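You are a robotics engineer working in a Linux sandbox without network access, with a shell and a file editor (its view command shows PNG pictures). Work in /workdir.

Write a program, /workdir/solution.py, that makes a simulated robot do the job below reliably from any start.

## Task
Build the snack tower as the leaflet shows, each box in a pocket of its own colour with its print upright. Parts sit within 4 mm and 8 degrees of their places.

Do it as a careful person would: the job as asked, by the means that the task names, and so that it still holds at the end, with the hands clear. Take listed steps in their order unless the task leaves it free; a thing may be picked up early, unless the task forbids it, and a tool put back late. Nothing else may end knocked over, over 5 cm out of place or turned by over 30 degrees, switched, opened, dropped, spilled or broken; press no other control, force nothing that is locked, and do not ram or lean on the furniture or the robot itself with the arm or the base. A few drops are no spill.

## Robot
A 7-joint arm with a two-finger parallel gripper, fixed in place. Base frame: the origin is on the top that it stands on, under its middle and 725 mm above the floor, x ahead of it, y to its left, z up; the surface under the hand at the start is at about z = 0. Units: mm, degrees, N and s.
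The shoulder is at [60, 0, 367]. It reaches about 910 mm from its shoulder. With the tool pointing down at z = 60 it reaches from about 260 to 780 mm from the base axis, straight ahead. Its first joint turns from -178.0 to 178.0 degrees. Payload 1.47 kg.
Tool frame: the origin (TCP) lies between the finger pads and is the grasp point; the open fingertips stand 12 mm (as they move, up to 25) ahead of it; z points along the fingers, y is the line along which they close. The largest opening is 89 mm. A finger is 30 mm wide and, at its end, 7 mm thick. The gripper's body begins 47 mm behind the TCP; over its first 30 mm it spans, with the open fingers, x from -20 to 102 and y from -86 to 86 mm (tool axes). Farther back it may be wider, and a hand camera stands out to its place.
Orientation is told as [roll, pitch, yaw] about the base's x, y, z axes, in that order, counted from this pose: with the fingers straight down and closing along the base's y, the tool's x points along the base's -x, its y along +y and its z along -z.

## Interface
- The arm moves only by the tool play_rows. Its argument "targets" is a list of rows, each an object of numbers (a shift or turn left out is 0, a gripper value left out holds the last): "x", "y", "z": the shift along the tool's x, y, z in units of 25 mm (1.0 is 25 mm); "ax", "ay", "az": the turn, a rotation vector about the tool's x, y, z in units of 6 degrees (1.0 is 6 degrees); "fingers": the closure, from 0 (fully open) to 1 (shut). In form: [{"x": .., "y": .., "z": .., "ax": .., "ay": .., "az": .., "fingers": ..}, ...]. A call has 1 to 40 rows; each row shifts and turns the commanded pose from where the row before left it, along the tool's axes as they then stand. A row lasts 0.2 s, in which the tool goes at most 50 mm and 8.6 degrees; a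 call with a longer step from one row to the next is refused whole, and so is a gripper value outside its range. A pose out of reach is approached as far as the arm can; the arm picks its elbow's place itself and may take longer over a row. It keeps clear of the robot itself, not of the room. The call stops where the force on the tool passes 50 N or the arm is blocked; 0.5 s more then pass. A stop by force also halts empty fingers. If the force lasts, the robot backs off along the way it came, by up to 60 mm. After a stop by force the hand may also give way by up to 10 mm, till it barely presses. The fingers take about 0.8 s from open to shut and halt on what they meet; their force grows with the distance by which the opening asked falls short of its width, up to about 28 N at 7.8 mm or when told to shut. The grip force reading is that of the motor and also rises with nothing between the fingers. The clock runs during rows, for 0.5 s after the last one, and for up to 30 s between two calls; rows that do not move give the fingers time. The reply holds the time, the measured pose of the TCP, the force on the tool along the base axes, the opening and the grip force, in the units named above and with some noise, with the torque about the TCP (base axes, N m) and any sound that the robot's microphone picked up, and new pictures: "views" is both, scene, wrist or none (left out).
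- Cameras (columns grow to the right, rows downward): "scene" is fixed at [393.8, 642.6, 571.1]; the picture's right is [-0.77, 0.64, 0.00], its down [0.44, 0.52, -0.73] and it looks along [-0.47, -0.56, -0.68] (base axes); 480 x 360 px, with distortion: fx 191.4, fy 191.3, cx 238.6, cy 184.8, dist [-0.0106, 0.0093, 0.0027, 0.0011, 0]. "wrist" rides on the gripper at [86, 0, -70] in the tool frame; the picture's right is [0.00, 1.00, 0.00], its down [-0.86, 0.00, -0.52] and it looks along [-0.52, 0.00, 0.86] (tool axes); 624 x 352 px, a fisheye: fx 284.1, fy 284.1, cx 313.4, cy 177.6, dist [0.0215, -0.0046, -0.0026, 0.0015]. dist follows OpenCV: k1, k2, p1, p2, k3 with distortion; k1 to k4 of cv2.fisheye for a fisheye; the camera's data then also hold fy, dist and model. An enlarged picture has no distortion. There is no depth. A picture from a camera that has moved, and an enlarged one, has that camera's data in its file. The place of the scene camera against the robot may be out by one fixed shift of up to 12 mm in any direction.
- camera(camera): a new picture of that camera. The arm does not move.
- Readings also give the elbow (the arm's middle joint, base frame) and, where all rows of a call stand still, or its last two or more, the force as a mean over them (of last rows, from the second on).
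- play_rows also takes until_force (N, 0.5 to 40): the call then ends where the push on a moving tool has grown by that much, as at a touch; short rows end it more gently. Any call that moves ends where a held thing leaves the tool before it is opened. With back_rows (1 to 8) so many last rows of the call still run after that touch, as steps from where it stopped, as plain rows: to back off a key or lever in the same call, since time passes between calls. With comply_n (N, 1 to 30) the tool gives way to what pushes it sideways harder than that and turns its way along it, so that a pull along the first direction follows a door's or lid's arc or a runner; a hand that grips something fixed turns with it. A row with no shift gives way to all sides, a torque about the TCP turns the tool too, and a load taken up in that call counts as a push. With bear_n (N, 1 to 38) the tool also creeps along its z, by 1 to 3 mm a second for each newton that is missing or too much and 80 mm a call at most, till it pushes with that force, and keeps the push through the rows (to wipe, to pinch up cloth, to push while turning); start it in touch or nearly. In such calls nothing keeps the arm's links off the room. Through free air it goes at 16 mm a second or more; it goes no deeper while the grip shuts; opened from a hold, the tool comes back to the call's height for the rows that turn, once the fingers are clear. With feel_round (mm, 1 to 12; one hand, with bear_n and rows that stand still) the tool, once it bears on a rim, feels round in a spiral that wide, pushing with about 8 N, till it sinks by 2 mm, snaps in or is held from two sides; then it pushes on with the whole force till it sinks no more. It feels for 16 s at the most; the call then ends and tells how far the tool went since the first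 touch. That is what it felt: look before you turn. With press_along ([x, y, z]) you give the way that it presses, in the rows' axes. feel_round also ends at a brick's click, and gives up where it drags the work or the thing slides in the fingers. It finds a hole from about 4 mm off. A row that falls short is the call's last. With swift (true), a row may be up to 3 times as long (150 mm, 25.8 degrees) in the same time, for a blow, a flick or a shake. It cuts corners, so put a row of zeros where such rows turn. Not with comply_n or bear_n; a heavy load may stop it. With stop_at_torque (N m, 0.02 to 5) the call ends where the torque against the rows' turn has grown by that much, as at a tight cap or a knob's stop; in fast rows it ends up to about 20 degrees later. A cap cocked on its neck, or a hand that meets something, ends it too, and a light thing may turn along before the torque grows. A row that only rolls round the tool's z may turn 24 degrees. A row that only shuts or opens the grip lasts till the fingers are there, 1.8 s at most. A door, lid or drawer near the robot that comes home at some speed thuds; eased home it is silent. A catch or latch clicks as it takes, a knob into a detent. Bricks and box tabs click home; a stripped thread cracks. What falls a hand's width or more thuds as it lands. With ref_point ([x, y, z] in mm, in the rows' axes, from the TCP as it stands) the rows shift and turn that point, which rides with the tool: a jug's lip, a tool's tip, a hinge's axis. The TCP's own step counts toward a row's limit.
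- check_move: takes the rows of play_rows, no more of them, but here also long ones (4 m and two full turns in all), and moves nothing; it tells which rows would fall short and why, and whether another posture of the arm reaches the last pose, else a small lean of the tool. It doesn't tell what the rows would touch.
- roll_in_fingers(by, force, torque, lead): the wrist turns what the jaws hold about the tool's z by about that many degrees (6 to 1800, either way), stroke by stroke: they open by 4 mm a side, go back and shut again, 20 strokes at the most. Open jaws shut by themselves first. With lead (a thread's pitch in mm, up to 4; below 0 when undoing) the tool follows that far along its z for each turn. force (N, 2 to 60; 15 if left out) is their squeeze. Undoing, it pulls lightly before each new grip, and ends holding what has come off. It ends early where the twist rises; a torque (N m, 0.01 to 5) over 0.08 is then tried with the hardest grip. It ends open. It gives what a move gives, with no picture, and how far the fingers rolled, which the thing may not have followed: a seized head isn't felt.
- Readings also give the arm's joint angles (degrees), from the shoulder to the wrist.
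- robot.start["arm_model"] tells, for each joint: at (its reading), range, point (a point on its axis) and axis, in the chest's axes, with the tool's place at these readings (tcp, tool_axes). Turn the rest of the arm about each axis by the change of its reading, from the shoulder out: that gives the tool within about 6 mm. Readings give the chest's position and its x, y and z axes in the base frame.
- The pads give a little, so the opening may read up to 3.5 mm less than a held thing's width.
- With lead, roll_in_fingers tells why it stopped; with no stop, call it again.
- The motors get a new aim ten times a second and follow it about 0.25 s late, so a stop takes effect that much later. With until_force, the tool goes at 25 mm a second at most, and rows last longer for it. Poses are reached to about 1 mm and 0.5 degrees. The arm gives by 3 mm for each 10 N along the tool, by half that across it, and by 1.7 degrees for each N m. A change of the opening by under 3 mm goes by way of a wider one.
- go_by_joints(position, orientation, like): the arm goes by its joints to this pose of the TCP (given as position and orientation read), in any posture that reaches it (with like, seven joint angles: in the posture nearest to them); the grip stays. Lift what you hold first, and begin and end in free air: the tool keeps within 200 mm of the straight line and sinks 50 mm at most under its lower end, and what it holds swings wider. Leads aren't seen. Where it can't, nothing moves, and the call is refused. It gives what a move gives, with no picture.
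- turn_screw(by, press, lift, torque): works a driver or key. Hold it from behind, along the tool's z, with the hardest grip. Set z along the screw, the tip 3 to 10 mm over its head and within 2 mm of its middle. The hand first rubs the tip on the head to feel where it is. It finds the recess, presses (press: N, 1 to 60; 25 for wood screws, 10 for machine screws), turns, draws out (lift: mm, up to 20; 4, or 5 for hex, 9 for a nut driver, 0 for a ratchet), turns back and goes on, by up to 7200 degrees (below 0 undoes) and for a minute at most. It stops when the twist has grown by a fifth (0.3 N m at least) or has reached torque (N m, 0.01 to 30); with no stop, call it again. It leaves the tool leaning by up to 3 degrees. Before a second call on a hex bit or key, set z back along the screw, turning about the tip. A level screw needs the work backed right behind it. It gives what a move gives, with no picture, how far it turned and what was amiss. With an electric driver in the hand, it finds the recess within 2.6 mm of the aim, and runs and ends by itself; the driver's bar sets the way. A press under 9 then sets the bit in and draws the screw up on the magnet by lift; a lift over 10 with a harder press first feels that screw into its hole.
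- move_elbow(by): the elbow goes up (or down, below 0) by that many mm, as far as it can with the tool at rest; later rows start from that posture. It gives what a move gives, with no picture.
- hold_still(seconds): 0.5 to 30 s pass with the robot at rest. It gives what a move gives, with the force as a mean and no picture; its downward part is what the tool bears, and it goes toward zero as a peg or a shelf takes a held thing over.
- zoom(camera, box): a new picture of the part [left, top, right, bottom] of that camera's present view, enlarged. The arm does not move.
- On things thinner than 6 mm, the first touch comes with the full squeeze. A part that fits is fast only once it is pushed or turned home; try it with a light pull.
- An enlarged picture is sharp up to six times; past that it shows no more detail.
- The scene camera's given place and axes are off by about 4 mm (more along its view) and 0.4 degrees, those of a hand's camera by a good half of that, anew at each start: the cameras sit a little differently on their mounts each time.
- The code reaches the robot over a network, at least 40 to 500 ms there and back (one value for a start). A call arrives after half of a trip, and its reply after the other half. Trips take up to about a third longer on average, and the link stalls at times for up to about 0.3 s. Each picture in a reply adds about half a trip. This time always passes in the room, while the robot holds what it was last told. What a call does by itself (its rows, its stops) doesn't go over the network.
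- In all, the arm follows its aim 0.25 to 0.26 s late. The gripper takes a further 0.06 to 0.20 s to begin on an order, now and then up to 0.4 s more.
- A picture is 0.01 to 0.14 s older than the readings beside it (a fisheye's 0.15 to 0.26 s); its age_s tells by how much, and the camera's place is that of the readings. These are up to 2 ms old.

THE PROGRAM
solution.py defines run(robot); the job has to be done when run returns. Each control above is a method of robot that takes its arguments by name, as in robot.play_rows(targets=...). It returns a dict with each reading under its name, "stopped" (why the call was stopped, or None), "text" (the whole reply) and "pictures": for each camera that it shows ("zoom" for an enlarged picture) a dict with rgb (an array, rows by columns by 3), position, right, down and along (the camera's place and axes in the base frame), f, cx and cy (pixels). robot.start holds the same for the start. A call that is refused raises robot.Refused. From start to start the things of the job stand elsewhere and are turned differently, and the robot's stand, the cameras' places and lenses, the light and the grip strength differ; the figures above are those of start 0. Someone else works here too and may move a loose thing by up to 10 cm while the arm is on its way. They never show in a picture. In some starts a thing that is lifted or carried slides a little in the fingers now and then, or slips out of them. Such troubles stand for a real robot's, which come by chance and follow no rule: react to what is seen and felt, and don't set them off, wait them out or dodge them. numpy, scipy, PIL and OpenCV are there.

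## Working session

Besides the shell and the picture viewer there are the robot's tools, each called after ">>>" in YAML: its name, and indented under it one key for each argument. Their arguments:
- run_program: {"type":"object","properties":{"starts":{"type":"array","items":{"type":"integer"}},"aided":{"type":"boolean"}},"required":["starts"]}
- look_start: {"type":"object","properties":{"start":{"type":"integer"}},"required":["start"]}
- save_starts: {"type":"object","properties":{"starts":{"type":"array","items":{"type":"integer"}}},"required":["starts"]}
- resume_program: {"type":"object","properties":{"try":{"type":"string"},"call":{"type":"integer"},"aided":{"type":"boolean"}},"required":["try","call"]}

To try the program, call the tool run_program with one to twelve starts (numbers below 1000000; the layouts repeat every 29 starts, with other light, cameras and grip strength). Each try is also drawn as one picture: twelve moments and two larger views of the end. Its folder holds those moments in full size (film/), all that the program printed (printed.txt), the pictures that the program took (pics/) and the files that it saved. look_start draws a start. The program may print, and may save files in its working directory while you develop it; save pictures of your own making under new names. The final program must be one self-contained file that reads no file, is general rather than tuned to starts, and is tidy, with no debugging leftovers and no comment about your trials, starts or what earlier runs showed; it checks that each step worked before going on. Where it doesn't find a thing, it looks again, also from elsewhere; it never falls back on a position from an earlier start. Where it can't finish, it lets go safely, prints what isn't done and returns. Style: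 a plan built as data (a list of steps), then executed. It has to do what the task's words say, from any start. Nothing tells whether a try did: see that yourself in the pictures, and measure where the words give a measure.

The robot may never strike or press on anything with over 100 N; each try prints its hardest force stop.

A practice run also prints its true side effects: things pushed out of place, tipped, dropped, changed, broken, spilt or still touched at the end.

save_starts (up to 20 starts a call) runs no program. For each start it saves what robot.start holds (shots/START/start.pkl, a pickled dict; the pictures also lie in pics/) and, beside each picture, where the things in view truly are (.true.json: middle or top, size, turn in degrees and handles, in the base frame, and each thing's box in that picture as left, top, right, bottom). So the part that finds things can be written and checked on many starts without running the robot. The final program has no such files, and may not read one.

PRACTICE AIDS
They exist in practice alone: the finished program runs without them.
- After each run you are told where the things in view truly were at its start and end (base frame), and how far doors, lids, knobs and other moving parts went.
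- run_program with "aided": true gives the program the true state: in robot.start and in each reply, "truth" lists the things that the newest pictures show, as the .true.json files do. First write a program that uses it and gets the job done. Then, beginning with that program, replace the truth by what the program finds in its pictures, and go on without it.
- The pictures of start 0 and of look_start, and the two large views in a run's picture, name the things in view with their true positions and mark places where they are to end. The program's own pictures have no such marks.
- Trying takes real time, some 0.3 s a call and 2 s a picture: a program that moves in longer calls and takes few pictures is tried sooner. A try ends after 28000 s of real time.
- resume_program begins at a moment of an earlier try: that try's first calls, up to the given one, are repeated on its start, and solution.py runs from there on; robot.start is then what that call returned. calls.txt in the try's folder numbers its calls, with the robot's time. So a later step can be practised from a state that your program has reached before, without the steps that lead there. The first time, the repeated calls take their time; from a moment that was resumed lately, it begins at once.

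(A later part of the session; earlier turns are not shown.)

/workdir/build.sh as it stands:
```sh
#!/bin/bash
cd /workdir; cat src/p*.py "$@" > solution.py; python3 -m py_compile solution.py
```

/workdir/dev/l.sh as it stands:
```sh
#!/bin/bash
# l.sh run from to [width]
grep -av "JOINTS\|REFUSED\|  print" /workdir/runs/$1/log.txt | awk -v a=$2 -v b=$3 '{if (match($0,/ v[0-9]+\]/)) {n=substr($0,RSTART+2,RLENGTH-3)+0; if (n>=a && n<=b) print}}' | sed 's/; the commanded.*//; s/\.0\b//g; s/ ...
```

```bash
cd /workdir; cat runs/021*/log.txt | grep -c GRIP; cat runs/021*/log.txt | grep GRIP | awk '{k=$4" "$7; n[k]++; if ($NF=="BAD") b[k]++; if ($0~/thud/) t[k]++} END {for (k in n) print k, n[k], b[k]+0, t[k]+0}' | sort; for f in runs/021*/log.txt; do grep -B1 "BAD\|FLEW" $f | grep "GRIP\|FLEW" | sed "s/^/${f:14:2} /; s/\[[0-9]*s v[0-9]*\] //" | cut -c1-120; done | head -130
```

```text
192
A again 68 17 0
A first 24 0 0
B again 46 19 0
B first 11 0 0
C again 31 11 0
C first 12 0 0
28 GRIP A 15 8 again [0.4, 1.0, 0.5] -0.6 [50.9] F [-0.1, -0.6, 0.5] 20.9  ok
28 GRIP B 15 8 again [-0.7, -0.5, -2.0] -0.1 [55.7, 48.4, 39.7] F [0.0, -0.1, -1.0] 0.0  BAD
28 FLEW [-9.0, 35.0, -24.0]
28 GRIP B 15 8 again [0.2, 0.7, 1.2] -0.5 [57.1, 50.5, 50.8] F [3.2, 1.1, 6.6] 20.5  ok
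28 GRIP B 30 12 again [0.5, -0.5, 0.5] -1.2 [55.2, 48.1, 40.5] F [-0.2, -0.2, 1.0] 0.1  BAD
28 FLEW [19.0, -17.0, -20.0]
79 GRIP C 15 12 first [-0.7, 0.5, -0.2] 0.8 [51.4] F [0.1, 0.3, 0.2] 8.9  ok
79 GRIP B 15 12 again [-0.7, -1.1, -0.1] 0.9 [55.9, 49.1, 40.0] F [0.5, 0.7, 0.5] 0.1  BAD
79 FLEW [-18.0, 32.0, -24.0]
79 GRIP B 30 16 again [0.4, 0.1, -0.8] 0.2 [55.2, 52.0, 52.0] F [-0.2, 0.7, 0.6] 26.3  ok
79 GRIP B 30 16 again [0.4, 0.3, 0.1] 0.8 [55.7, 48.3, 40.2] F [-0.3, -0.8, 0.1] 0.1  BAD
79 FLEW [-9.0, 34.0, -20.0]
79 GRIP B 15 8 again [-0.9, -0.0, 0.2] 0.0 [55.4, 52.0, 52.0] F [0.0, -0.2, 0.9] 25.9  ok
79 GRIP B 15 8 again [0.2, 1.0, -1.1] -0.0 [55.8, 48.2, 39.9] F [-0.3, 0.2, 0.3] 0.0  BAD
79 FLEW [25.0, 25.0, -20.0]
79 GRIP C 30 12 first [-0.3, 1.3, 0.9] -0.0 [52.0] F [0.6, -0.3, -0.2] 11.2  ok
79 GRIP A 30 12 again [-0.6, -1.2, -0.6] 0.2 [39.8] F [-0.2, 0.0, 0.6] 0.1  BAD
79 FLEW [-0.0, 33.0, -20.0]
79 GRIP A 30 12 first [-0.7, 0.2, 0.3] 0.6 [51.8] F [0.3, -0.1, 0.0] 27.9  ok
79 GRIP A 30 12 again [1.2, 0.6, 0.7] -0.8 [40.1] F [-0.7, 0.2, -0.2] 0.0  BAD
79 FLEW [27.0, 22.0, -20.0]
80 GRIP B 15 12 again [-0.4, -0.3, -1.2] -0.6 [56.1, 51.3, 51.3] F [0.9, -1.7, 0.3] 25.9  ok
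80 GRIP B 15 12 again [1.8, 0.2, 2.0] -0.2 [55.5, 48.5, 40.4] F [0.0, 0.1, 0.1] 0.0  BAD
80 FLEW [-1.0, -33.0, -20.0]
80 GRIP A 30 16 again [0.4, -0.4, 0.9] 0.2 [50.7] F [0.2, -0.7, 0.4] 24.7  ok
80 GRIP B 30 16 again [0.9, -1.0, 1.5] -0.6 [55.6, 48.5, 40.5] F [0.0, 0.2, -0.2] 0.0  BAD
80 FLEW [-18.0, -26.0, -20.0]
80 GRIP A 15 12 again [0.5, 0.5, -0.7] 1.0 [52.1] F [-0.5, -0.3, 0.8] 28.0  ok
80 GRIP C 15 12 again [1.0, -0.4, -0.8] 0.4 [47.6] F [-0.5, -0.4, -0.1] 0.1  BAD
80 FLEW [-9.0, -33.0, -20.0]
81 GRIP B 15 16 again [-0.3, 0.3, 0.5] 0.4 [55.4, 50.7, 50.7] F [1.1, 0.3, -0.3] 25.6  ok
81 GRIP A 15 16 again [1.4, 0.6, -1.2] -1.2 [40.3] F [0.1, 0.1, 0.3] 0.1  BAD
81 FLEW [-31.0, -2.0, -24.0]
82 GRIP C 30 8 again [-0.8, 0.5, -0.5] -0.2 [50.8] F [-0.4, -0.2, -1.0] 13.3  ok
82 GRIP A 30 8 again [0.1, -0.1, -1.6] -0.8 [39.9] F [0.9, 1.0, -0.4] 0.1  BAD
82 FLEW [27.0, -16.0, -16.0]
82 GRIP A 15 8 again [0.9, 0.3, -1.0] 0.6 [52.1] F [0.0, 0.7, 0.9] 27.9  ok
82 GRIP B 15 8 again [-0.3, 0.7, 1.6] -0.0 [55.5, 48.6, 39.6] F [0.0, -0.2, -1.2] 0.0  BAD
82 FLEW [-9.0, 34.0, -20.0]
82 GRIP B 15 8 again [0.1, -0.1, 0.9] -0.4 [56.2, 51.2, 51.5] F [-3.1, 0.0, 6.9] 26.4  ok
82 GRIP C 15 8 again [-0.0, -0.2, 1.6] 1.0 [47.8] F [-2.1, -2.4, 4.2] 2.3  BAD
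82 FLEW [-5.0, -10.0, -20.0]
82 GRIP C 30 8 first [0.8, 0.8, -0.3] -0.5 [51.8] F [-0.3, 0.0, -0.2] 18.7  ok
82 GRIP A 30 8 again [-0.7, -1.1, -0.9] 0.4 [40.0] F [0.8, 0.3, 0.1] 0.0  BAD
82 FLEW [2.0, 34.0, -20.0]
82 GRIP A 30 8 again [-0.2, 0.3, 0.2] -0.5 [51.2] F [0.5, -0.2, 0.0] 26.9  ok
82 GRIP C 30 8 again [-0.6, -0.6, 0.6] 1.6 [46.7] F [0.1, -0.4, -0.2] 0.0  BAD
82 FLEW [2.0, -33.0, -20.0]
82 GRIP A 15 16 again [0.7, 1.3, 0.9] -1.1 [50.4] F [-0.6, -0.8, 0.4] 23.8  ok
82 GRIP A 15 16 again [1.9, -1.0, 0.6] -0.6 [40.1] F [-0.2, -0.5, -0.1] 0.1  BAD
82 FLEW [7.0, -34.0, -20.0]
83 GRIP A 15 8 again [0.3, -0.2, -1.5] -0.0 [50.9] F [0.1, -0.2, 0.6] 27.2  ok
83 GRIP A 15 8 again [1.1, 0.2, -0.1] 0.1 [40.4] F [-0.1, -0.3, -0.9] 0.0  BAD
83 FLEW [18.0, 32.0, -20.0]
83 GRIP A 30 8 again [0.3, 0.4, -0.9] 0.1 [51.0] F [0.3, -0.3, 1.7] 24.5  ok
83 GRIP B 30 8 again [-0.2, -0.5, 2.0] -0.3 [55.0, 48.4, 40.4] F [0.1, 0.2, -0.7] 0.0  BAD
83 FLEW [23.0, -23.0, -20.0]
83 GRIP A 30 8 again [0.0, 0.4, -0.1] 0.4 [51.7] F [0.5, -0.1, 1.0] 28.1  ok
83 GRIP B 30 8 again [0.8, -0.7, 0.8] -0.9 [55.8, 47.8, 39.9] F [-0.6, 0.4, 0.3] 0.0  BAD
83 FLEW [23.0, -25.0, -20.0]
83 GRIP A 30 8 first [-0.0, -0.3, -0.2] 0.3 [50.8] F [0.6, 0.8, 0.9] 25.6  ok
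83 GRIP A 30 8 again [0.3, -0.1, 1.8] -0.3 [39.5] F [-0.1, -0.2, 0.3] 0.0  BAD
83 FLEW [-31.0, 15.0, -20.0]
84 GRIP B 15 8 again [0.5, 0.2, 1.5] 0.8 [55.8, 51.1, 50.7] F [0.0, -0.1, 0.6] 25.1  ok
84 GRIP B 15 8 again [0.2, -0.6, -0.1] -1.6 [55.5, 48.6, 40.2] F [-1.3, 0.0, -0.1] 0.1  BAD
84 FLEW [-14.0, 32.0, -20.0]
84 GRIP C 15 16 again [0.7, 0.4, 0.7] 0.0 [52.2] F [0.9, -0.7, 0.7] 13.1  ok
84 GRIP A 15 16 again [-0.1, 0.3, 0.4] -1.3 [39.8] F [-0.5, -0.4, 0.5] 0.0  BAD
84 FLEW [-18.0, -29.0, -20.0]
84 GRIP A 30 8 again [1.4, 0.0, -0.3] -0.7 [51.1] F [-0.6, 0.0, 1.0] 27.0  ok
84 GRIP A 30 8 again [0.4, -0.1, -0.0] 0.0 [40.2] F [-0.1, 0.3, -0.2] 0.1  BAD
84 FLEW [-25.0, -24.0, -20.0]
84 GRIP B 15 16 again [0.4, 0.5, 0.2] -0.1 [56.0, 50.9, 50.9] F [-0.1, -0.7, 0.7] 25.7  ok
84 GRIP C 30 8 again [0.3, -0.6, -0.9] -0.3 [47.3] F [-0.4, 1.2, 0.2] 0.1  BAD
84 FLEW [-27.0, -20.0, -20.0]
84 GRIP C 15 12 again [-1.3, -0.7, -0.9] 0.2 [50.5] F [0.2, 0.1, 0.1] 8.1  ok
84 GRIP C 15 12 again [-0.2, -1.6, 0.8] 0.7 [46.9] F [0.4, -0.6, 0.3] 0.0  BAD
84 FLEW [7.0, -34.0, -20.0]
87 GRIP C 30 8 first [-0.3, -0.6, 0.0] -0.1 [51.8] F [-0.6, -0.6, -0.9] 12.0  ok
87 GRIP B 30 8 again [0.7, -0.7, -0.9] -0.3 [55.9, 47.9, 39.8] F [0.9, -0.7, 0.1] 0.0  BAD
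87 FLEW [16.0, -31.0, -20.0]
87 GRIP A 15 8 again [1.2, 0.2, -1.0] -1.5 [52.1] F [0.5, -0.6, 0.2] 27.9  ok
87 GRIP A 15 8 again [0.7, -0.6, 0.5] -0.8 [39.5] F [0.5, 1.2, -0.4] 0.0  BAD
87 FLEW [-9.0, -32.0, -19.0]
87 GRIP A 15 12 first [0.1, 0.9, -1.9] 1.4 [52.5] F [-1.1, -0.4, 0.8] 27.7  ok
87 GRIP C 15 12 again [-1.3, 0.2, 0.2] 0.3 [46.9] F [0.1, -0.3, -0.6] 0.1  BAD
87 FLEW [-17.0, -30.0, -20.0]
88 GRIP B 15 16 first [-0.7, -0.1, 0.5] 0.1 [56.1, 51.0, 51.0] F [-0.4, 1.1, -0.1] 19.4  ok
88 GRIP B 15 16 again [-0.4, 1.1, 0.4] -2.0 [55.5, 48.3, 39.8] F [-1.1, 0.0, -0.3] 0.0  BAD
88 FLEW [6.0, -34.0, -20.0]
88 GRIP C 15 16 again [2.0, -0.7, 1.1] -0.3 [50.7] F [-0.6, 0.1, -0.5] 8.0  ok
88 GRIP A 15 16 again [-0.1, 0.8, 1.0] 0.1 [40.2] F [-0.7, -0.1, -0.4] 0.1  BAD
88 FLEW [-2.0, -34.0, -20.0]
88 GRIP B 15 8 first [-0.9, 0.3, -1.2] -0.5 [55.6, 51.2, 51.2] F [-0.1, -0.8, 1.0] 19.2  ok
88 GRIP B 15 8 again [-0.2, 0.0, -0.6] 0.3 [56.0, 48.9, 40.1] F [-0.8, 0.2, 0.5] 0.1  BAD
88 FLEW [-15.0, 31.0, -20.0]
88 GRIP C 30 12 first [0.4, 0.2, 0.1] -0.3 [52.1] F [-1.5, -0.3, 0.7] 8.7  ok
88 GRIP B 30 12 again [-0.5, -0.8, -0.3] -0.2 [55.9, 49.0, 40.0] F [0.4, 0.0, 0.1] 0.1  BAD
88 FLEW [7.0, 34.0, -20.0]
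88 GRIP C 30 12 again [-1.7, -0.5, 0.8] -1.4 [51.3] F [0.7, 0.5, -0.1] 8.5  ok
88 GRIP B 30 12 again [-0.7, -0.0, -0.2] 0.5 [55.2, 47.9, 39.9] F [0.5, 0.2, -0.3] 0.1  BAD
88 FLEW [4.0, 34.0, -20.0]
89 GRIP B 15 8 again [-1.0, 0.6, 0.0] -0.4 [56.0, 51.8, 51.8] F [0.1, 0.0, 0.1] 26.6  ok
89 GRIP B 30 8 again [-1.2, 0.5, 1.2] 0.2 [55.4, 48.4, 40.4] F [0.2, -0.2, -0.1] 0.0  BAD
89 FLEW [-0.0, -32.0, -15.0]
89 GRIP B 15 12 again [1.1, -0.6, 1.4] 0.3 [55.9, 51.0, 50.4] F [-0.1, 0.1, -0.2] 24.9  ok
89 GRIP A 15 12 again [-0.6, 0.4, 1.1] 0.5 [39.9] F [0.4, -0.3, 0.0] 0.0  BAD
89 FLEW [24.0, 23.0, -20.0]
89 GRIP C 30 8 again [-0.3, -0.5, 0.9] -0.5 [51.2] F [0.4, 0.7, -1.1] 13.2  ok
89 GRIP B 30 8 again [-0.6, 0.9, -0.5] -0.6 [55.3, 48.0, 39.9] F [0.0, 0.2, 0.2] 0.0  BAD
89 FLEW [30.0, 19.0, -20.0]
89 GRIP A 15 12 again [-0.7, 0.4, 0.0] 0.2 [50.7] F [-0.3, 0.3, -0.4] 25.6  ok
89 GRIP B 15 12 again [0.1, 0.9, 1.4] -0.3 [55.5, 48.5, 40.4] F [-0.3, -0.4, -0.2] 0.1  BAD
89 FLEW [2.0, -33.0, -20.0]
89 GRIP A 15 12 again [-1.2, -0.2, 0.1] -1.1 [50.3] F [-1.1, 0.6, 0.6] 24.0  ok
89 GRIP C 15 12 again [0.2, -0.8, 0.4] 0.1 [47.2] F [-0.3, 0.2, 0.5] 0.0  BAD
89 FLEW [23.0, 25.0, -20.0]
90 GRIP A 15 8 again [0.4, -0.9, -0.8] -0.4 [51.1] F [0.7, 0.4, 1.8] 22.3  ok
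90 GRIP A 15 8 again [-0.3, 0.0, -0.5] -0.5 [40.4] F [0.6, 1.6, -0.1] 0.1  BAD
90 FLEW [33.0, 6.0, -19.0]
90 GRIP A 30 12 again [0.6, -0.5, -0.1] -0.4 [50.3] F [-0.7, -0.7, 0.1] 23.1  ok
90 GRIP C 30 12 again [-2.0, -0.7, -1.2] 1.5 [46.9] F [0.8, -0.4, 0.9] 0.1  BAD
90 FLEW [34.0, -11.0, -20.0]
90 GRIP A 15 8 again [-0.1, -0.7, -0.2] 0.3 [51.2] F [-0.1, 1.1, 0.7] 24.2  ok
90 GRIP C 15 8 again [-1.3, -0.3, 1.9] 1.2 [47.1] F [-0.3, 0.1, 0.2] 0.0  BAD
90 FLEW [-9.0, 33.0, -20.0]sed: -e expression #1, char 8: unknown option to 's'
```

```bash
cd /workdir; for s in 28 4 81 88; do echo "== 021_$s"; grep -v "discover\|track tower\|print" runs/021_start$s/log.txt | head -9 | cut -c1-170; done; echo; for r in 014_start28 018_start4 018_start12; do echo "== $r"; grep "TROUBLE\|moved \[[0-9][0-9]" runs/$r/log.txt | cut -c1-170 | head; done; bash dev/l.sh 018_start12 22 27 | grep -v FAIL | cut -c1-170
```

```text
== 021_28
[8s v0]   JOINTS [123.0, -19.0, -55.0, 138.0, -43.0, 129.0, 71.0] like [130.0, -22.0, -60.0, 138.0, -43.0, 132.0, 75.0]
[66s v13]   JOINTS [83.0, 0.0, 9.0, 142.0, -26.0, 90.0, -161.0] like [92.0, 1.0, 0.0, 142.0, -26.0, 90.0, -161.0]
[69s v14]   JOINTS [-39.0, -2.0, -20.0, 148.0, 43.0, 83.0, -124.0] like [-59.0, -2.0, -0.0, 148.0, 43.0, 84.0, -124.0]
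[74s v15] lens [-1.0, -1.9, -4.35] [0.07, -0.04, 0.28] [0.96, 1.0, 1.03] [0.63, 1876.0] table [296.0, 56.0] 0.0
[106s v16]   track flower[277.0, -114.0, 43.0]t0 True [0.9, 145.0] moved [0.2, 0.1]  ERR[-0.7, 0.3, -0.2] tilt0.0/0 yaw0.1
[106s v16] PLAN flower[277.0, -114.0, 43.0]t0 cost 0.3 w52 lean 15/15 to [277.0, -114.0, 8.0] t0 0.9s
[115s v17]   track flower[278.0, -114.0, 43.0]t0 True [0.93, 144.0] moved [0.7, 0.4]  ERR[-0.0, 0.4, -0.2] tilt0.0/0 yaw-0.4
[115s v17] planned [0.0, 0.0]  ERR[-0.0, 0.4, -0.2] tilt0.0/0 yaw-0.4
[124s v17] GRIP C 15 8 first [-1.4, 0.1, 0.3] 0.4 [50.7] F [0.5, -0.4, 0.8] 8.5  ok
== 021_4
[31s v6]   JOINTS [1.0, 2.0, -8.0, 108.0, -24.0, 90.0, 132.0] like [-7.0, 3.0, 0.0, 107.0, -24.0, 90.0, 132.0]
[73s v15] lens [-0.53, -0.36, -1.53] [-0.1, 0.09, 0.06] [0.97, 1.0, 1.07] [0.66, 1458.0] table [296.0, -336.0] 0.0
[106s v16]   track flower[452.0, -501.0, 35.0]t0 True [0.9, 145.0] moved [0.3, 0.1]  ERR[0.2, -0.3, -0.0] tilt0.0/0 yaw0.3
[106s v16] PLAN flower[452.0, -501.0, 35.0]t0 cost 0.3 w52 lean 15/15 to [452.0, -501.0, -0.0] t0 0.8s
[116s v17]   track flower[452.0, -502.0, 35.0]t0 True [0.94, 142.0] moved [1.2, 0.4]  ERR[-0.4, -1.3, -0.0] tilt0.0/0 yaw-0.1
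[116s v17] planned [0.0, 0.0]  ERR[-0.4, -1.3, -0.0] tilt0.0/0 yaw-0.1
[128s v17] GRIP A 30 8 first [-1.1, -1.1, 1.4] 0.8 [50.8] F [-0.6, 0.5, -0.2] 27.0  ok
[132s v17] GRIP A 30 8 again [-0.4, 0.2, 0.3] 0.7 [39.5] F [0.1, -0.2, 0.5] 0.1  BAD
[134s v17] forget flower[452.0, -502.0, 35.0]t0
== 021_81
[36s v6]   JOINTS [-1.0, 2.0, -6.0, 108.0, -24.0, 90.0, 132.0] like [-7.0, 3.0, 0.0, 107.0, -24.0, 90.0, 132.0]
[76s v15] lens [-0.86, 0.12, 0.24] [0.07, 0.17, 0.11] [0.98, 1.0, 1.04] [0.71, 1512.0] table [296.0, -336.0] 0.0
[109s v16]   track flower[227.0, -748.0, 43.0]t0 True [0.86, 145.0] moved [0.3, 0.1]  ERR[0.4, 0.7, 0.1] tilt0.0/0 yaw-0.3
[109s v16] PLAN flower[227.0, -748.0, 43.0]t0 cost 1.1 w52 lean 30/30 to [227.0, -748.0, 8.0] t0 0.9s
[119s v17]   track flower[227.0, -749.0, 43.0]t0 True [0.83, 150.0] moved [0.9, 0.5]  ERR[-0.2, 0.2, 0.1] tilt0.0/0 yaw-0.8
[119s v17] planned [8.4, 15.0]  ERR[-0.2, 0.2, 0.1] tilt0.0/0 yaw-0.8
[134s v17] GRIP B 15 16 first [-0.3, -0.3, 0.8] -0.8 [55.7, 51.1, 51.1] F [0.5, 0.3, -0.3] 26.2  ok
[138s v17] GRIP A 15 16 again [0.1, -0.5, 0.9] -0.4 [51.1] F [-1.0, 0.2, 1.2] 25.0  ok
[144s v17] GRIP B 15 16 again [-0.0, -0.8, 0.5] -0.2 [55.0, 50.7, 50.7] F [0.1, 0.0, 0.2] 25.7  ok
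== 021_88
[26s v5]   JOINTS [43.0, 7.0, -6.0, 102.0, -24.0, 91.0, 130.0] like [37.0, 7.0, 0.0, 102.0, -24.0, 91.0, 131.0]
[66s v15] lens [-0.5, -0.61, -1.21] [-0.26, 0.01, 0.04] [0.99, 1.0, 1.0] [0.68, 1481.0] table [296.0, -336.0] 0.0
[100s v16]   track flower[114.0, -555.0, 35.0]t0 True [0.87, 145.0] moved [0.1, 0.1]  ERR[-0.3, -0.9, -0.0] tilt0.0/0 yaw0.1
[100s v16] PLAN flower[114.0, -555.0, 35.0]t0 cost 0.2 w52 lean 15/15 to [114.0, -555.0, -0.0] t0 0.8s
[108s v17]   track flower[114.0, -555.0, 35.0]t0 True [0.87, 136.0] moved [0.2, 0.1]  ERR[-0.1, -1.0, 0.0] tilt0.0/0 yaw0.2
[108s v17] planned [0.0, 0.0]  ERR[-0.1, -1.0, 0.0] tilt0.0/0 yaw0.2
[120s v17] GRIP B 15 16 first [-0.7, -0.1, 0.5] 0.1 [56.1, 51.0, 51.0] F [-0.4, 1.1, -0.1] 19.4  ok
[125s v17] GRIP B 15 16 again [-0.4, 1.1, 0.4] -2.0 [55.5, 48.3, 39.8] F [-1.1, 0.0, -0.3] 0.0  BAD
[127s v17] forget flower[114.0, -555.0, 35.0]t0

== 014_start28
[936s v110] TROUBLE the flower topper wasn't gripped well
== 018_start4
[174s v21] TROUBLE the flower topper wasn't gripped well
[446s v32] TROUBLE the centre post slipped out
[515s v42] TROUBLE the flower topper can't be taken
[541s v47] TROUBLE the flower topper can't be taken
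[569s v52] TROUBLE the flower topper can't be taken
[598s v57] TROUBLE the flower topper can't be taken
[624s v62] TROUBLE the flower topper can't be taken
== 018_start12
[141s v18] TROUBLE the centre post can't be made out in the fingers
[177s v23] TROUBLE the flower topper isn't where it was
[426s v33] TROUBLE the centre post doesn't go in
[556s v51] TROUBLE the flower topper can't be taken
[578s v56] TROUBLE the flower topper can't be taken
[600s v61] TROUBLE the flower topper can't be taken
[624s v66] TROUBLE the flower topper can't be taken
[649s v71] TROUBLE the flower topper can't be taken
[v22]   track flower[326, 30, 35]t0 True [0.9, 145] moved [0.3, 0]  ERR[0.5, -0.3, 0] tilt0/0 yaw-0.4
[v22] PLAN flower[326, 30, 35]t0 cost 17 w58 lean 45/25 to [658, -161, 3] t70 0.5s
[v22]   SOUND heard: thud
[v23]   track flower[326, 30, 35]t0 False [0.13, 154] moved [0, 0]  ERR[63.5, -31.3, 20] tilt0/69 yaw25.6
[v23] forget flower[326, 30, 35]t0
[v23] TROUBLE the flower topper isn't where it was
[v26]   track tower [260, 182, 19]t0 True [0.82, 1484] moved [0.8, 0.1]  ERR[0.5, -0.1, 0] tilt0.1/0 yaw-0.1
[v26] discover flower topper flower[261, 60, 16]t69L [0.7, 3401.62, 0.72] 2.8s
[v27]   track centre[478, 270, 21]t90 True [0.83, 115] moved [0.1, 0]  ERR[1.3, -0.6, -0] tilt90/90 yaw0.3
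```

```bash
cd /workdir; echo "thuds in 021:"; grep -c SOUND runs/021*/log.txt | paste -sd' ' | sed 's/runs\/021_start//g; s/\/log.txt//g'; grep -B2 -A2 SOUND runs/021*/log.txt | cut -c6-175 | grep -v discover | head -30; echo; for f in runs/01[4-9]*/log.txt; do grep -n "isn't where it was\|has shifted" $f | head -2 | while IFS=: read n rest; do echo -n "${f:5:11} "; sed -n "$((n-5)),$((n))p" $f | grep "SOUND\|False\|PLAN\|INJECT" | sed 's/ERR/ E/; s/ cost.*//; s/  */ /g' | cut -c1-120 | paste -sd'|'; done; done | cut -c1-260 | head -40
```

```text
thuds in 021:
28:0 4:0 79:0 80:0 81:0 82:0 83:0 84:0 87:0 88:0 89:0 90:0

014_start11 [180s v23] track centre[-183.0, 201.0, 59.0]t162L False [0.47, 101.0] moved [0.0, 0.0] E[-1.9, -7.4, 9.2] tilt162.1/0 ya
014_start11 [259s v34] track centre[-183.0, 200.0, 60.0]t161L False [0.45, 102.0] moved [0.0, 0.0] E[-2.2, -7.6, 9.7] tilt161.3/0 ya
014_start23 [1489s v171] track centre[343.0, -336.0, 63.0]t0 False [0.22, 54.0] moved [0.0, 0.0] E[-7.3, 2.0, 10.7] tilt0.0/73 yaw-3
014_start27 [615s v70] track blue w[523.0, 66.0, 40.0]t0 False [0.32, 62.0] moved [0.0, 0.0] E[-10.9, -0.8, 0.0] tilt0.0/0 yaw-1.4
014_start5/ [247s v33] PLAN red wa[479.0, 198.0, 9.0]t90|[259s v34] track red wa[479.0, 198.0, 9.0]t90 False [0.04, 96.0] moved [0.0, 0.0] E[-30.9, 64.1, -0.0] tilt90.0/90 yaw-0
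014_start9/ [442s v49] PLAN red wa[494.0, 85.0, 9.0]t90|[453s v50] track red wa[494.0, 85.0, 9.0]t90 False [0.16, 34.0] moved [0.0, 0.0] E[-42.2, 83.7, -0.0] tilt90.0/90 yaw-0.
015_start38 [330s v42] PLAN red wa[495.0, 85.0, 9.0]t90|[344s v43] track red wa[495.0, 85.0, 9.0]t90 False [0.33, 32.0] moved [0.0, 0.0] E[10.0, 60.1, -0.0] tilt90.0/90 yaw-0.2
015_start42 [327s v38] PLAN red wa[328.0, 190.0, 9.0]t90|[338s v39] track red wa[328.0, 190.0, 9.0]t90 False [0.11, 84.0] moved [0.0, 0.0] E[58.1, -36.5, 0.0] tilt90.0/90 yaw-0.
015_start43 
015_start47 [103s v16] track centre[248.0, -413.0, 50.0]t0 False [0.17, 92.0] moved [0.0, 0.0] E[-265.9, -1008.8, -0.0] tilt0.0/0 ya
015_start53 [405s v51] PLAN red wa[376.0, -383.0, 13.0]t90L
015_start53 [418s v54] PLAN red wa[375.0, -384.0, 14.0]t89L|[432s v55] track red wa[375.0, -384.0, 14.0]t89L False [0.03, 96.0] moved [0.0, 0.0] E[-60.0, 64.1, 4.6] tilt89.4/90 yaw
016_start30 
016_start31 [774s v92] PLAN green [148.0, -726.0, 9.0]t90|[782s v93] track green [148.0, -726.0, 9.0]t90 False [0.0, 74.0] moved [0.0, 0.0] E[44.9, -71.3, -0.0] tilt90.0/90 yaw0.
016_start33 
016_start33 
016_start36 [1017s v116] PLAN green [661.0, -418.0, 9.0]t90
016_start36 [1124s v127] PLAN green [466.0, -350.0, 28.0]t0|[1131s v128] track green [466.0, -350.0, 28.0]t0 False [0.45, 110.0] moved [0.0, 0.0] E[0.2, 6.6, -8.0] tilt0.0/0 yaw0.0
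016_start40 [1318s v127] PLAN green [650.0, 129.0, 9.0]t90|[1328s v128] track green [650.0, 129.0, 9.0]t90 False [0.22, 74.0] moved [0.0, 0.0] E[81.1, 55.0, -0.0] tilt90.0/90 yaw2
016_start45 [245s v32] PLAN red wa[383.0, 299.0, 9.0]t90|[260s v33] track red wa[383.0, 299.0, 9.0]t90 False [0.0, 70.0] moved [0.0, 0.0] E[-43.0, -84.3, -0.0] tilt90.0/90 yaw-2
016_start48 
017_start59 [1328s v115] PLAN green [147.0, -540.0, 18.0]t90|[1349s v115] SOUND heard: thud, thud, thud
017_start60 [904s v102] PLAN green [149.0, -727.0, 9.0]t90|[912s v103] track green [149.0, -727.0, 9.0]t90 False [0.02, 113.0] moved [0.0, 0.0] E[8.6, -53.6, -0.0] tilt90.0/90 yaw
018_start1/ [103s v16] PLAN centre[353.0, -71.0, 58.0]t0
018_start12 [169s v22] PLAN flower[326.0, 30.0, 35.0]t0|[173s v22] SOUND heard: thud|[177s v23] track flower[326.0, 30.0, 35.0]t0 False [0.13, 154.0] moved [0.0, 0.0] E[63.5, -31.3, 20.0] tilt0.0/69 yaw25.
018_start21 [542s v42] track centre[-33.0, -581.0, 50.0]t0 False [0.38, 89.0] moved [0.0, 0.0] E[10.6, -0.2, 0.0] tilt0.0/0 yaw-3.7
```

```bash
cd /workdir && ./build.sh && cmp solution.py /tmp/solution_020.py && echo same && wc solution.py && ls src dev runs | head -120
```

```text
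same
  2262  14417 118683 solution.py
dev:
all.py
bloomtest.py
collect.py
collect2.py
colstat.py
det.py
dims.py
ed.py
ends.py
exp1.py
fa.py
final_check.py
fl.py
griptest.py
handdraw.py
handpics.py
holds.py
hs.py
hs3.py
inject.py
ins.py
kin0.py
l.sh
lib.py
log.py
mont.py
motion0.py
names.py
pd.py
post.py
post2.py
ps.py
pv.py
regress.py
s.sh
seq.py
smoke.py
st.py
stemtest.py
sv.py
t1.py
tab.py
tk.py
v.py
why.py

runs:
002_start1
004_start0
005_start0
006_start0
007_start0
007_start12
007_start15
007_start25
008_start0
008_start12
008_start20
009_start0
009_start12
010_start0
011_start0
011_start10
011_start11
011_start13
011_start15
011_start18
011_start25
011_start9
012_start1
012_start14
012_start16
012_start17
012_start19
012_start2
012_start3
012_start4
012_start5
012_start6
012_start7
012_start8
013_start0
014_start11
014_start14
014_start21
014_start22
014_start23
014_start24
014_start26
014_start27
014_start28
014_start5
014_start7
014_start9
015_start29
015_start32
015_start38
015_start39
015_start42
015_start43
015_start44
015_start47
015_start50
015_start52
015_start53
015_start54
016_start30
016_start31
016_start33
016_start34
016_start35
016_start36
016_start37
016_start40
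016_start41
016_start45
016_start46
016_start48
017_start55
```

```bash
cd /workdir && wc -l src/* && cat build.sh && sed -n 1,420p solution.py
```

```text
   285 src/p1_geometry.py
   120 src/p2_things.py
   337 src/p3_arm.py
   203 src/p4_vision.py
   253 src/p5_find.py
   230 src/p6_world.py
    75 src/p7_eyes.py
   245 src/p8_plan.py
   514 src/p9_build.py
  2262 total
#!/bin/bash
cd /workdir; cat src/p*.py "$@" > solution.py; python3 -m py_compile solution.py
"""Builds the snack tower.

The program keeps a model of the table and of everything on it, fitted to
pictures from the hand's camera. PLAN lists the leaflet's steps. Each step
finds its part, plans a grasp that also suits the part's seat, measures how
the part lies in the fingers, puts it in, and looks whether it sits there.
Units: mm, N; angles are in degrees except joint angles, which are radians.
"""
import time
from collections import namedtuple
from dataclasses import dataclass
from functools import lru_cache
from itertools import product

import cv2
import numpy as np
from scipy import ndimage
from scipy.linalg import block_diag
from scipy.spatial.transform import Rotation

# ---------------------------------------------------------------- geometry

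AHEAD, LEFT, UP = np.eye(3)


def shift(x=0.0, y=0.0, z=0.0):
    pose = np.eye(4)
    pose[:3, 3] = x, y, z
    return pose


def twist(rotvec, offset=(0, 0, 0)):
    """The pose with this rotation vector (radians) and this origin."""
    pose = shift(*offset)
    pose[:3, :3] = cv2.Rodrigues(np.asarray(rotvec, float))[0]
    return pose


def turn(axis, degrees):
    return twist(np.radians(degrees) * np.eye(3)["xyz".index(axis)])


def screws(axis, degrees=0.0, mm=0.0):
    """A stack of poses that turn about an axis and shift along it."""
    degrees, mm = np.broadcast_arrays(degrees, mm)
    poses = np.tile(np.eye(4), (len(mm), 1, 1))
    poses[:, :3, :3] = Rotation.from_rotvec(np.radians(degrees)[:, None] * axis).as_matrix()
    poses[:, :3, 3] = mm[:, None] * axis
    return poses


def inverse(pose):
    return np.linalg.inv(pose)


def carry(pose, points):
    """Points moved by a pose, or by each pose of a stack."""
    return points @ np.swapaxes(pose[..., :3, :3], -1, -2) + pose[..., None, :3, 3]


def rotvec_of(pose):
    return Rotation.from_matrix(pose[..., :3, :3]).as_rotvec()


def norm(vectors):
    return np.sqrt((np.asarray(vectors) ** 2).sum(-1))


def unit(vectors):
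    return vectors / (norm(vectors)[..., None] + 1e-12)


def apart(a, b):
    """Distance and angle between two poses."""
    return norm(a[..., :3, 3] - b[..., :3, 3]), np.degrees(norm(rotvec_of(inverse(a) @ b)))


def within(a, b, mm, degrees):
    distance, angle = apart(a, b)
    return (distance < mm) & (angle < degrees)


def between(a, b, share):
    pose = a @ twist(rotvec_of(inverse(a) @ b) * share)
    pose[:3, 3] = a[:3, 3] + share * (b[:3, 3] - a[:3, 3])
    return pose


def tilt_of(pose):
    return np.degrees(np.arccos(np.clip(pose[..., 2, 2], -1, 1)))


def yaw_of(pose):
    return np.degrees(np.arctan2(pose[..., 1, 0], pose[..., 0, 0]))


def roll_pitch_yaw(pose):
    yaw = yaw_of(pose)
    rest = turn("z", -yaw) @ pose
    return [float(angle) for angle in (*np.degrees(np.arctan2([-rest[1, 2], -rest[2, 0]], [rest[1, 1], rest[0, 0]])), yaw)]


def steps(low, high, pitch):
    """Evenly spread values from low to high, at most a pitch apart."""
    return np.linspace(low, high, int(np.ceil((high - low) / pitch - 1e-6)) + 1)


def lattice(*axes):
    return np.stack(np.meshgrid(*axes, indexing="ij"), -1).reshape(-1, len(axes))


# A block or an elliptic cylinder round its z axis; bore is the half size of a hole along z,
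# and taper the slope by which a block's sides lean in.
Solid = namedtuple("Solid", "pose half bore round colour taper", defaults=[0.0])


def block(colour, width, depth, z0, z1, at=np.eye(4), bore=(0, 0), is_round=False):
    return Solid(at @ shift(z=(z0 + z1) / 2), np.array([width, depth, z1 - z0]) / 2,
                 np.array(bore) / 2, is_round, colour)


def cylinder(colour, diameter, z0, z1, at=np.eye(4), bore=0):
    return block(colour, diameter, diameter, z0, z1, at, (bore, bore), True)


def frustum(colour, bottom, top, z0, z1):
    return block(colour, *[(bottom + top) / 2] * 2, z0, z1)._replace(taper=(bottom - top) / 2 / (z1 - z0))


def placed(solids, pose):
    return [solid._replace(pose=pose @ solid.pose) for solid in solids]


def outline_distance(solid, half, x, y):
    if solid.round:
        return (np.hypot(x / half[0], y / half[1]) - 1) * min(half[:2])
    x, y = np.abs(x) - half[0], np.abs(y) - half[1]
    return np.hypot(np.maximum(x, 0), np.maximum(y, 0)) + np.minimum(np.maximum(x, y), 0)


def distance_to(solid, points):
    local = (points - solid.pose[:3, 3]) @ solid.pose[:3, :3]
    x, y, z = local[..., 0], local[..., 1], np.abs(local[..., 2]) - solid.half[2]
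    side = outline_distance(solid, solid.half, x, y)
    if solid.bore[0]:
        side = np.maximum(side, -outline_distance(solid, solid.bore, x, y))
    return np.hypot(np.maximum(side, 0), np.maximum(z, 0)) + np.minimum(np.maximum(side, z), 0)


def clearance(solids, centres, radii, enough=40.0):
    """For each set of spheres (centres: sets x spheres x 3), its least gap to the solids."""
    gaps = np.full(len(centres), float(enough))
    if len(centres):
        low, high = centres.min(1), centres.max(1)
        middle, spread = (low + high) / 2, norm(high - low) / 2 + radii.max()
        for solid in solids:
            near = np.flatnonzero(distance_to(solid, middle) - spread < gaps)
            if len(near):
                gaps[near] = np.minimum(gaps[near], (distance_to(solid, centres[near]) - radii).min(1))
    return gaps


def span_inside(normals, offsets, start, ways):
    """Where rays enter and leave the room behind some planes."""
    rates = normals @ ways.T + 1e-12
    reach = (offsets - normals @ start)[:, None] / rates
    return np.where(rates < 0, reach, -np.inf).max(0), np.where(rates < 0, np.inf, reach).min(0)


def outline_span(solid, half, start, ways):
    if not solid.round:
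        return span_inside(np.c_[(1, -1, 0, 0), (0, 0, 1, -1), [solid.taper] * 4], half[[0, 0, 1, 1]], start, ways)
    start, ways = start[:2] / half[:2], ways[:, :2] / half[:2]
    a, b = (ways ** 2).sum(1) + 1e-15, ways @ start
    square = b * b - a * (start @ start - 1)
    root = np.sign(square) * np.sqrt(np.abs(square))
    return (-b - root) / a, (-b + root) / a


def cast(solids, origin, ways):
    """How far each ray goes and which solid it meets first (-1: none)."""
    depth, index = np.full(len(ways), np.inf), np.full(len(ways), -1)
    for k, solid in enumerate(solids):
        offset = solid.pose[:3, 3] - origin
        radius, far = norm(solid.half), norm(offset)
        cone = np.sqrt(far ** 2 - radius ** 2) if far > radius else -np.inf
        rays = np.flatnonzero(ways @ offset > cone)
        if not len(rays):
            continue
        start, local = -offset @ solid.pose[:3, :3], ways[rays] @ solid.pose[:3, :3]
        a, b = outline_span(solid, solid.half, start, local)
        z0, z1 = span_inside(np.array([UP, -UP]), solid.half[2], start, local)
        a, b = np.maximum(a, z0), np.minimum(b, z1)
        if solid.bore[0]:
            c, d = outline_span(solid, solid.bore, start, local)
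            a = np.where((c < a) & (a < d), d, a)
        hit = (a < b) & (a > 0) & (a < depth[rays])
        depth[rays[hit]], index[rays[hit]] = a[hit], k
    return depth, index


def edges_of(solid, eye, pitch):
    """Points along a solid's edges, as seen from the eye, and the edges' directions there."""
    points, tangents = [], []

    def line(a, b):
        a, b = (np.array([*(corner - np.sign(corner) * solid.taper * z), z]) for corner, z in (a, b))
        count = max(1, int(norm(b - a) / pitch))
        points.append(a + np.outer((np.arange(count) + 0.5) / count, b - a))
        tangents.append(np.tile(unit(b - a), (count, 1)))

    top = solid.half[2]
    for half in [solid.half[:2]] + [solid.bore] * bool(solid.bore[0]):
        if solid.round:
            angle = np.linspace(0, 2 * np.pi, max(8, int(np.pi * half.sum() / pitch)), endpoint=False)
            for z in (-top, top):
                points.append(np.c_[half[0] * np.cos(angle), half[1] * np.sin(angle), 0 * angle + z])
                tangents.append(unit(np.c_[-half[0] * np.sin(angle), half[1] * np.cos(angle), 0 * angle]))
            seen = ((eye - solid.pose[:3, 3]) @ solid.pose[:3, :3])[:2] / half
            spread = np.arccos(min(1.0, 1 / (norm(seen) + 1e-9)))
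            uprights = [half * (np.cos(a), np.sin(a)) for a in np.arctan2(seen[1], seen[0]) + np.array([-spread, spread])]
        else:
            uprights = [half * sign for sign in ((1, 1), (-1, 1), (-1, -1), (1, -1))]
            for z, k in product((-top, top), range(4)):
                line((uprights[k - 1], z), (uprights[k], z))
        for corner in uprights:
            line((corner, -top), (corner, top))
    return carry(solid.pose, np.vstack(points)), np.vstack(tangents) @ solid.pose[:3, :3].T


def skin_of(solid, pitch):
    """Patches that cover a solid: their middles, and their normals scaled by their areas."""
    def middles(half):
        count = int(np.ceil(2 * half / pitch))
        return ((np.arange(count) + 0.5) / count * 2 - 1) * half

    points, faces, top = [], [], solid.half[2]
    for half, outward in [(solid.half[:2], 1)] + [(solid.bore, -1)] * bool(solid.bore[0]):
        if solid.round:
            angle = np.linspace(0, 2 * np.pi, max(6, int(np.pi * half.sum() / pitch)), endpoint=False)
            corners = half * np.c_[np.cos(angle), np.sin(angle)]
        else:
            ends = half * np.array([(1, 1), (-1, 1), (-1, -1), (1, -1)])
            corners = np.vstack([np.linspace(a, b, int(np.ceil(norm(b - a) / pitch)), endpoint=False)
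                                 for a, b in zip(ends, np.roll(ends, -1, 0))])
        sides, zero = np.roll(corners, -1, 0) - corners, np.zeros(len(corners))
        levels = middles(top)
        for z in levels:
            points.append(np.c_[corners + sides / 2, zero + z])
            faces.append(np.c_[sides[:, 1], -sides[:, 0], zero] * outward * 2 * top / len(levels))
    if solid.bore[0]:
        lid = (corners + sides / 2) * (1 + solid.half[:2] / solid.bore) / 2
    else:
        lid = lattice(middles(solid.half[0]), middles(solid.half[1]))
        lid = lid[outline_distance(solid, solid.half, *lid.T) < 0]
    area = (np.pi if solid.round else 4) * (solid.half[:2].prod() - solid.bore.prod())
    for side in (-1, 1):
        points.append(np.c_[lid, np.full(len(lid), side * top)])
        faces.append(np.tile(side * area / len(lid) * UP, (len(lid), 1)))
    return carry(solid.pose, np.vstack(points)), np.vstack(faces) @ solid.pose[:3, :3].T


def lowest(solids):
    """The height of the solids' lowest point."""
    def drop(solid):
        reach = np.abs(solid.pose[2, :3]) * solid.half
        return reach[2] + (norm(reach[:2]) if solid.round else reach[:2].sum())
    return min(solid.pose[2, 3] - drop(solid) for solid in solids)


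def spheres_of(blocks, bead=10.0):
    """Spheres that fill the blocks, each a little larger than would just fit; beads fill out the edges of thick ones."""
    centres, radii = [], []
    for solid in blocks:
        radius = solid.half.min()
        groups = [(lattice(*(steps(radius - h, h - radius, 1.5 * radius) for h in solid.half)), 1.1 * radius)]
        if radius > 1.5 * bead:
            beads = lattice(*(steps(bead - h, h - bead, 3 * bead) for h in solid.half))
            groups.append((beads[(np.abs(beads) > solid.half - bead - 0.01).sum(1) > 1], bead))
        for points, size in groups:
            centres.append(carry(solid.pose, points))
            radii.append(np.full(len(points), size))
    return np.vstack(centres), np.concatenate(radii)


# ---------------------------------------------------------------- the things

DARK, WHITE, PAPER, TAN, RED, BLUE, GREEN, PINK, PURPLE, HAND = range(10)


@dataclass(eq=False)
class Kind:
    name: str
    colour: int
    solids: list        # its shape, in a frame whose z is up when it stands
    half: np.ndarray    # half its overall size
    fold: int           # so many turns about its z look alike
    rests: list         # the ways in which it lies still, upright first


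UPRIGHT = [np.eye(4)]
ROUNDING = 1.4       # of the boxes' edges
BOARD_TOP = 8.0
BASE_FLOOR, TIER_FLOOR = 12.0, 8.0
SHOULDER = 84.0      # from the post's foot to where the tier rests
STEM_SEAT = 36.0     # from the tier's underside to the bottom of the hole in its hub


def pocket_pose(angle, radius):
    return turn("z", angle) @ shift(radius) @ turn("z", 90)


BASE_POCKETS = [pocket_pose(45 * k, 68.2) for k in range(8)]
TIER_POCKETS = [pocket_pose(90 * k, 51.1) for k in range(4)]


def box_kind(name, colour, width, height):
    label = block(WHITE, 0.775 * width, 0.397 * height, -9.02, 9.02, shift(z=0.535 * height) @ turn("x", 90), is_round=True)
    return Kind(name, colour, [block(colour, width, 18, 0, height), label], np.array([width, 18, height]) / 2, 2,
                UPRIGHT + [turn("x", 90), turn("y", 90)])


RED_BOX = box_kind("red wafer box", RED, 40, 80)
BLUE_BOX = box_kind("blue wafer box", BLUE, 40, 80)
GREEN_BOX = box_kind("green mint box", GREEN, 36, 56)
BOXES = (RED_BOX, BLUE_BOX, GREEN_BOX)

BASE = Kind("tower base", PINK,
            [cylinder(TAN, 200, 0, 11.5), cylinder(PINK, 182.4, 11.5, 38, bore=176.7),
             block(WHITE, 37, 37, 11.5, 29.6, bore=(27.8, 27.8))]
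            + [block((RED, BLUE)[k % 2], 48, 25.8, 11.5, 33.6, at, (42.8, 20.4)) for k, at in enumerate(BASE_POCKETS)],
            np.array([100, 100, 19.0]), 4, UPRIGHT)
POST = Kind("centre post", WHITE,
            [cylinder(WHITE, 42, 20, 84), frustum(WHITE, 23.6, 26, 0, 3), block(WHITE, 26, 26, 3, 20),
             block(WHITE, 18, 18, 84, 96), frustum(WHITE, 18, 13.8, 96, 100)],
            np.array([21, 21, 50.0]), 4, UPRIGHT + [turn("x", 90) @ turn("z", roll) for roll in (0, 30, 60)])
TIER = Kind("upper tier", PINK,
            [cylinder(TAN, 150, 0, 7.5), cylinder(PINK, 143.6, 7.5, 28, bore=138), cylinder(WHITE, 40, 7.5, 58, bore=7)]
            + [block(GREEN, 43.8, 25.9, 7.5, 24.2, at, (38.4, 20.2)) for at in TIER_POCKETS],
            np.array([75, 75, 29.0]), 4, UPRIGHT)
FLOWER = Kind("flower topper", PURPLE,
              [block(PURPLE, 34, 19.7, -1.5, 1.5, turn("z", 60 * k) @ shift(15, 0, 56) @ turn("y", -42), is_round=True)
               for k in range(6)] + [cylinder(GREEN, 5.8, 0, 52), cylinder(TAN, 15.6, 54, 61.6)],
              np.array([29, 26, 35.0]), 6, UPRIGHT + [turn("x", 70), turn("x", 180)])
LEAFLET = Kind("leaflet", PAPER,
               [block(PAPER, 297, 420, -3, 0, shift(-96, 0, 2) @ turn("y", -62) @ shift(148.5)),
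                block(PAPER, 190, 420, 0, 3), block(HAND, 60, 300, 3, 200, shift(55))],
               np.array([96, 210, 132.0]), 1, UPRIGHT)


def board_kind(name, fittings):
    return Kind(name, TAN, [block(TAN, 260, 270, 0, BOARD_TOP)] + fittings, np.array([130, 135, 10.0]), 1, UPRIGHT)


WAFER_BOARD = board_kind("wafer board", [
    block(TAN, *size, BOARD_TOP, 20, shift(x, y), np.subtract(size, 8))
    for x, y in lattice([-86, 0, 86], [-88, 0, 88]) for size in [(36, 52) if x * y < 0 else (30, 52)]])
MINT_BOARD = board_kind("mint board", [block(TAN, 30, 48, BOARD_TOP, 20, shift(-93, y), (22, 40)) for y in (-102, -34, 34, 102)]
                        + [cylinder(TAN, 20, BOARD_TOP, 34, shift(40, 92), 7)])

# The table's frame has its x toward the back wall. A second wall stands at its right end,
# and a bench with other work on it adjoins its left end. The arm stays near the table's front.
TABLE_HALF = np.array([400.0, 625.0])
ROOM = [block(DARK, 4000, 4000, -200, 0),
        block(WHITE, 400, 4000, 0, 1600, shift(595)), block(WHITE, 4000, 400, 0, 1600, shift(0, -820)),
        block(HAND, 400, 4000, 0, 1600, shift(-1100)), block(HAND, 700, 600, 0, 90, shift(50, 985)), block(HAND, 300, 600, 0, 290, shift(290, 1100))]


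class Thing:
    def __init__(self, kind, pose):
        self.kind, self.pose = kind, pose
        self.carrier = None     # the part of the tower that it sits in
        self.views = []         # pictures that show it where it is
        self.leans = False      # it doesn't lie flat on the ground
        self.failures = 0       # attempts to move it that came to nothing

    @property
    def solids(self):
        return placed(self.kind.solids, self.pose)

    @property
    def middle(self):
        return (self.pose @ shift(z=self.kind.half[2]))[:3, 3]


@lru_cache(maxsize=None)
def hull_of(kind):
    """Points spread over the thing."""
    points = np.vstack([edges_of(solid, 1e3 * UP, 8)[0] for solid in kind.solids] + [skin_of(solid, 14)[0] for solid in kind.solids])
    return points[np.unique(np.round(points / 9), axis=0, return_index=True)[1]]


def twins(kind, pose):
    """All the poses in which the thing looks as it does in this one."""
    return [pose @ turn("z", 360 * k / kind.fold) for k in range(kind.fold)]


def nearest_twin(kind, pose, like):
    return min(twins(kind, pose), key=lambda twin: apart(twin, like)[1])


def end_for_end(kind, pose):
    return pose @ shift(z=2 * kind.half[2]) @ turn("y", 180)


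# ---------------------------------------------------------------- the robot

OPEN = 88.7
SPARE = 14.0      # the open fingers stand this much wider than what they are to take
DOWN = np.diag([-1.0, 1.0, -1.0, 1.0])     # the tool's pose at orientation zero
PAD_CORNERS = lattice([-14, 14], [1, 6], [-1])

POLE = shift(-100, 170)
STAND = [block(DARK, 270, 345, 68, 100, shift(5, 42.5)), cylinder(DARK, 200, 0, 68),
         cylinder(DARK, 56, 100, 1600, POLE), cylinder(DARK, 84, 100, 122, POLE)]
COLUMN = [cylinder(WHITE, 130, 100, 430, shift(60, 0))]


class Trouble(Exception):
    """Something did not go as planned."""
```

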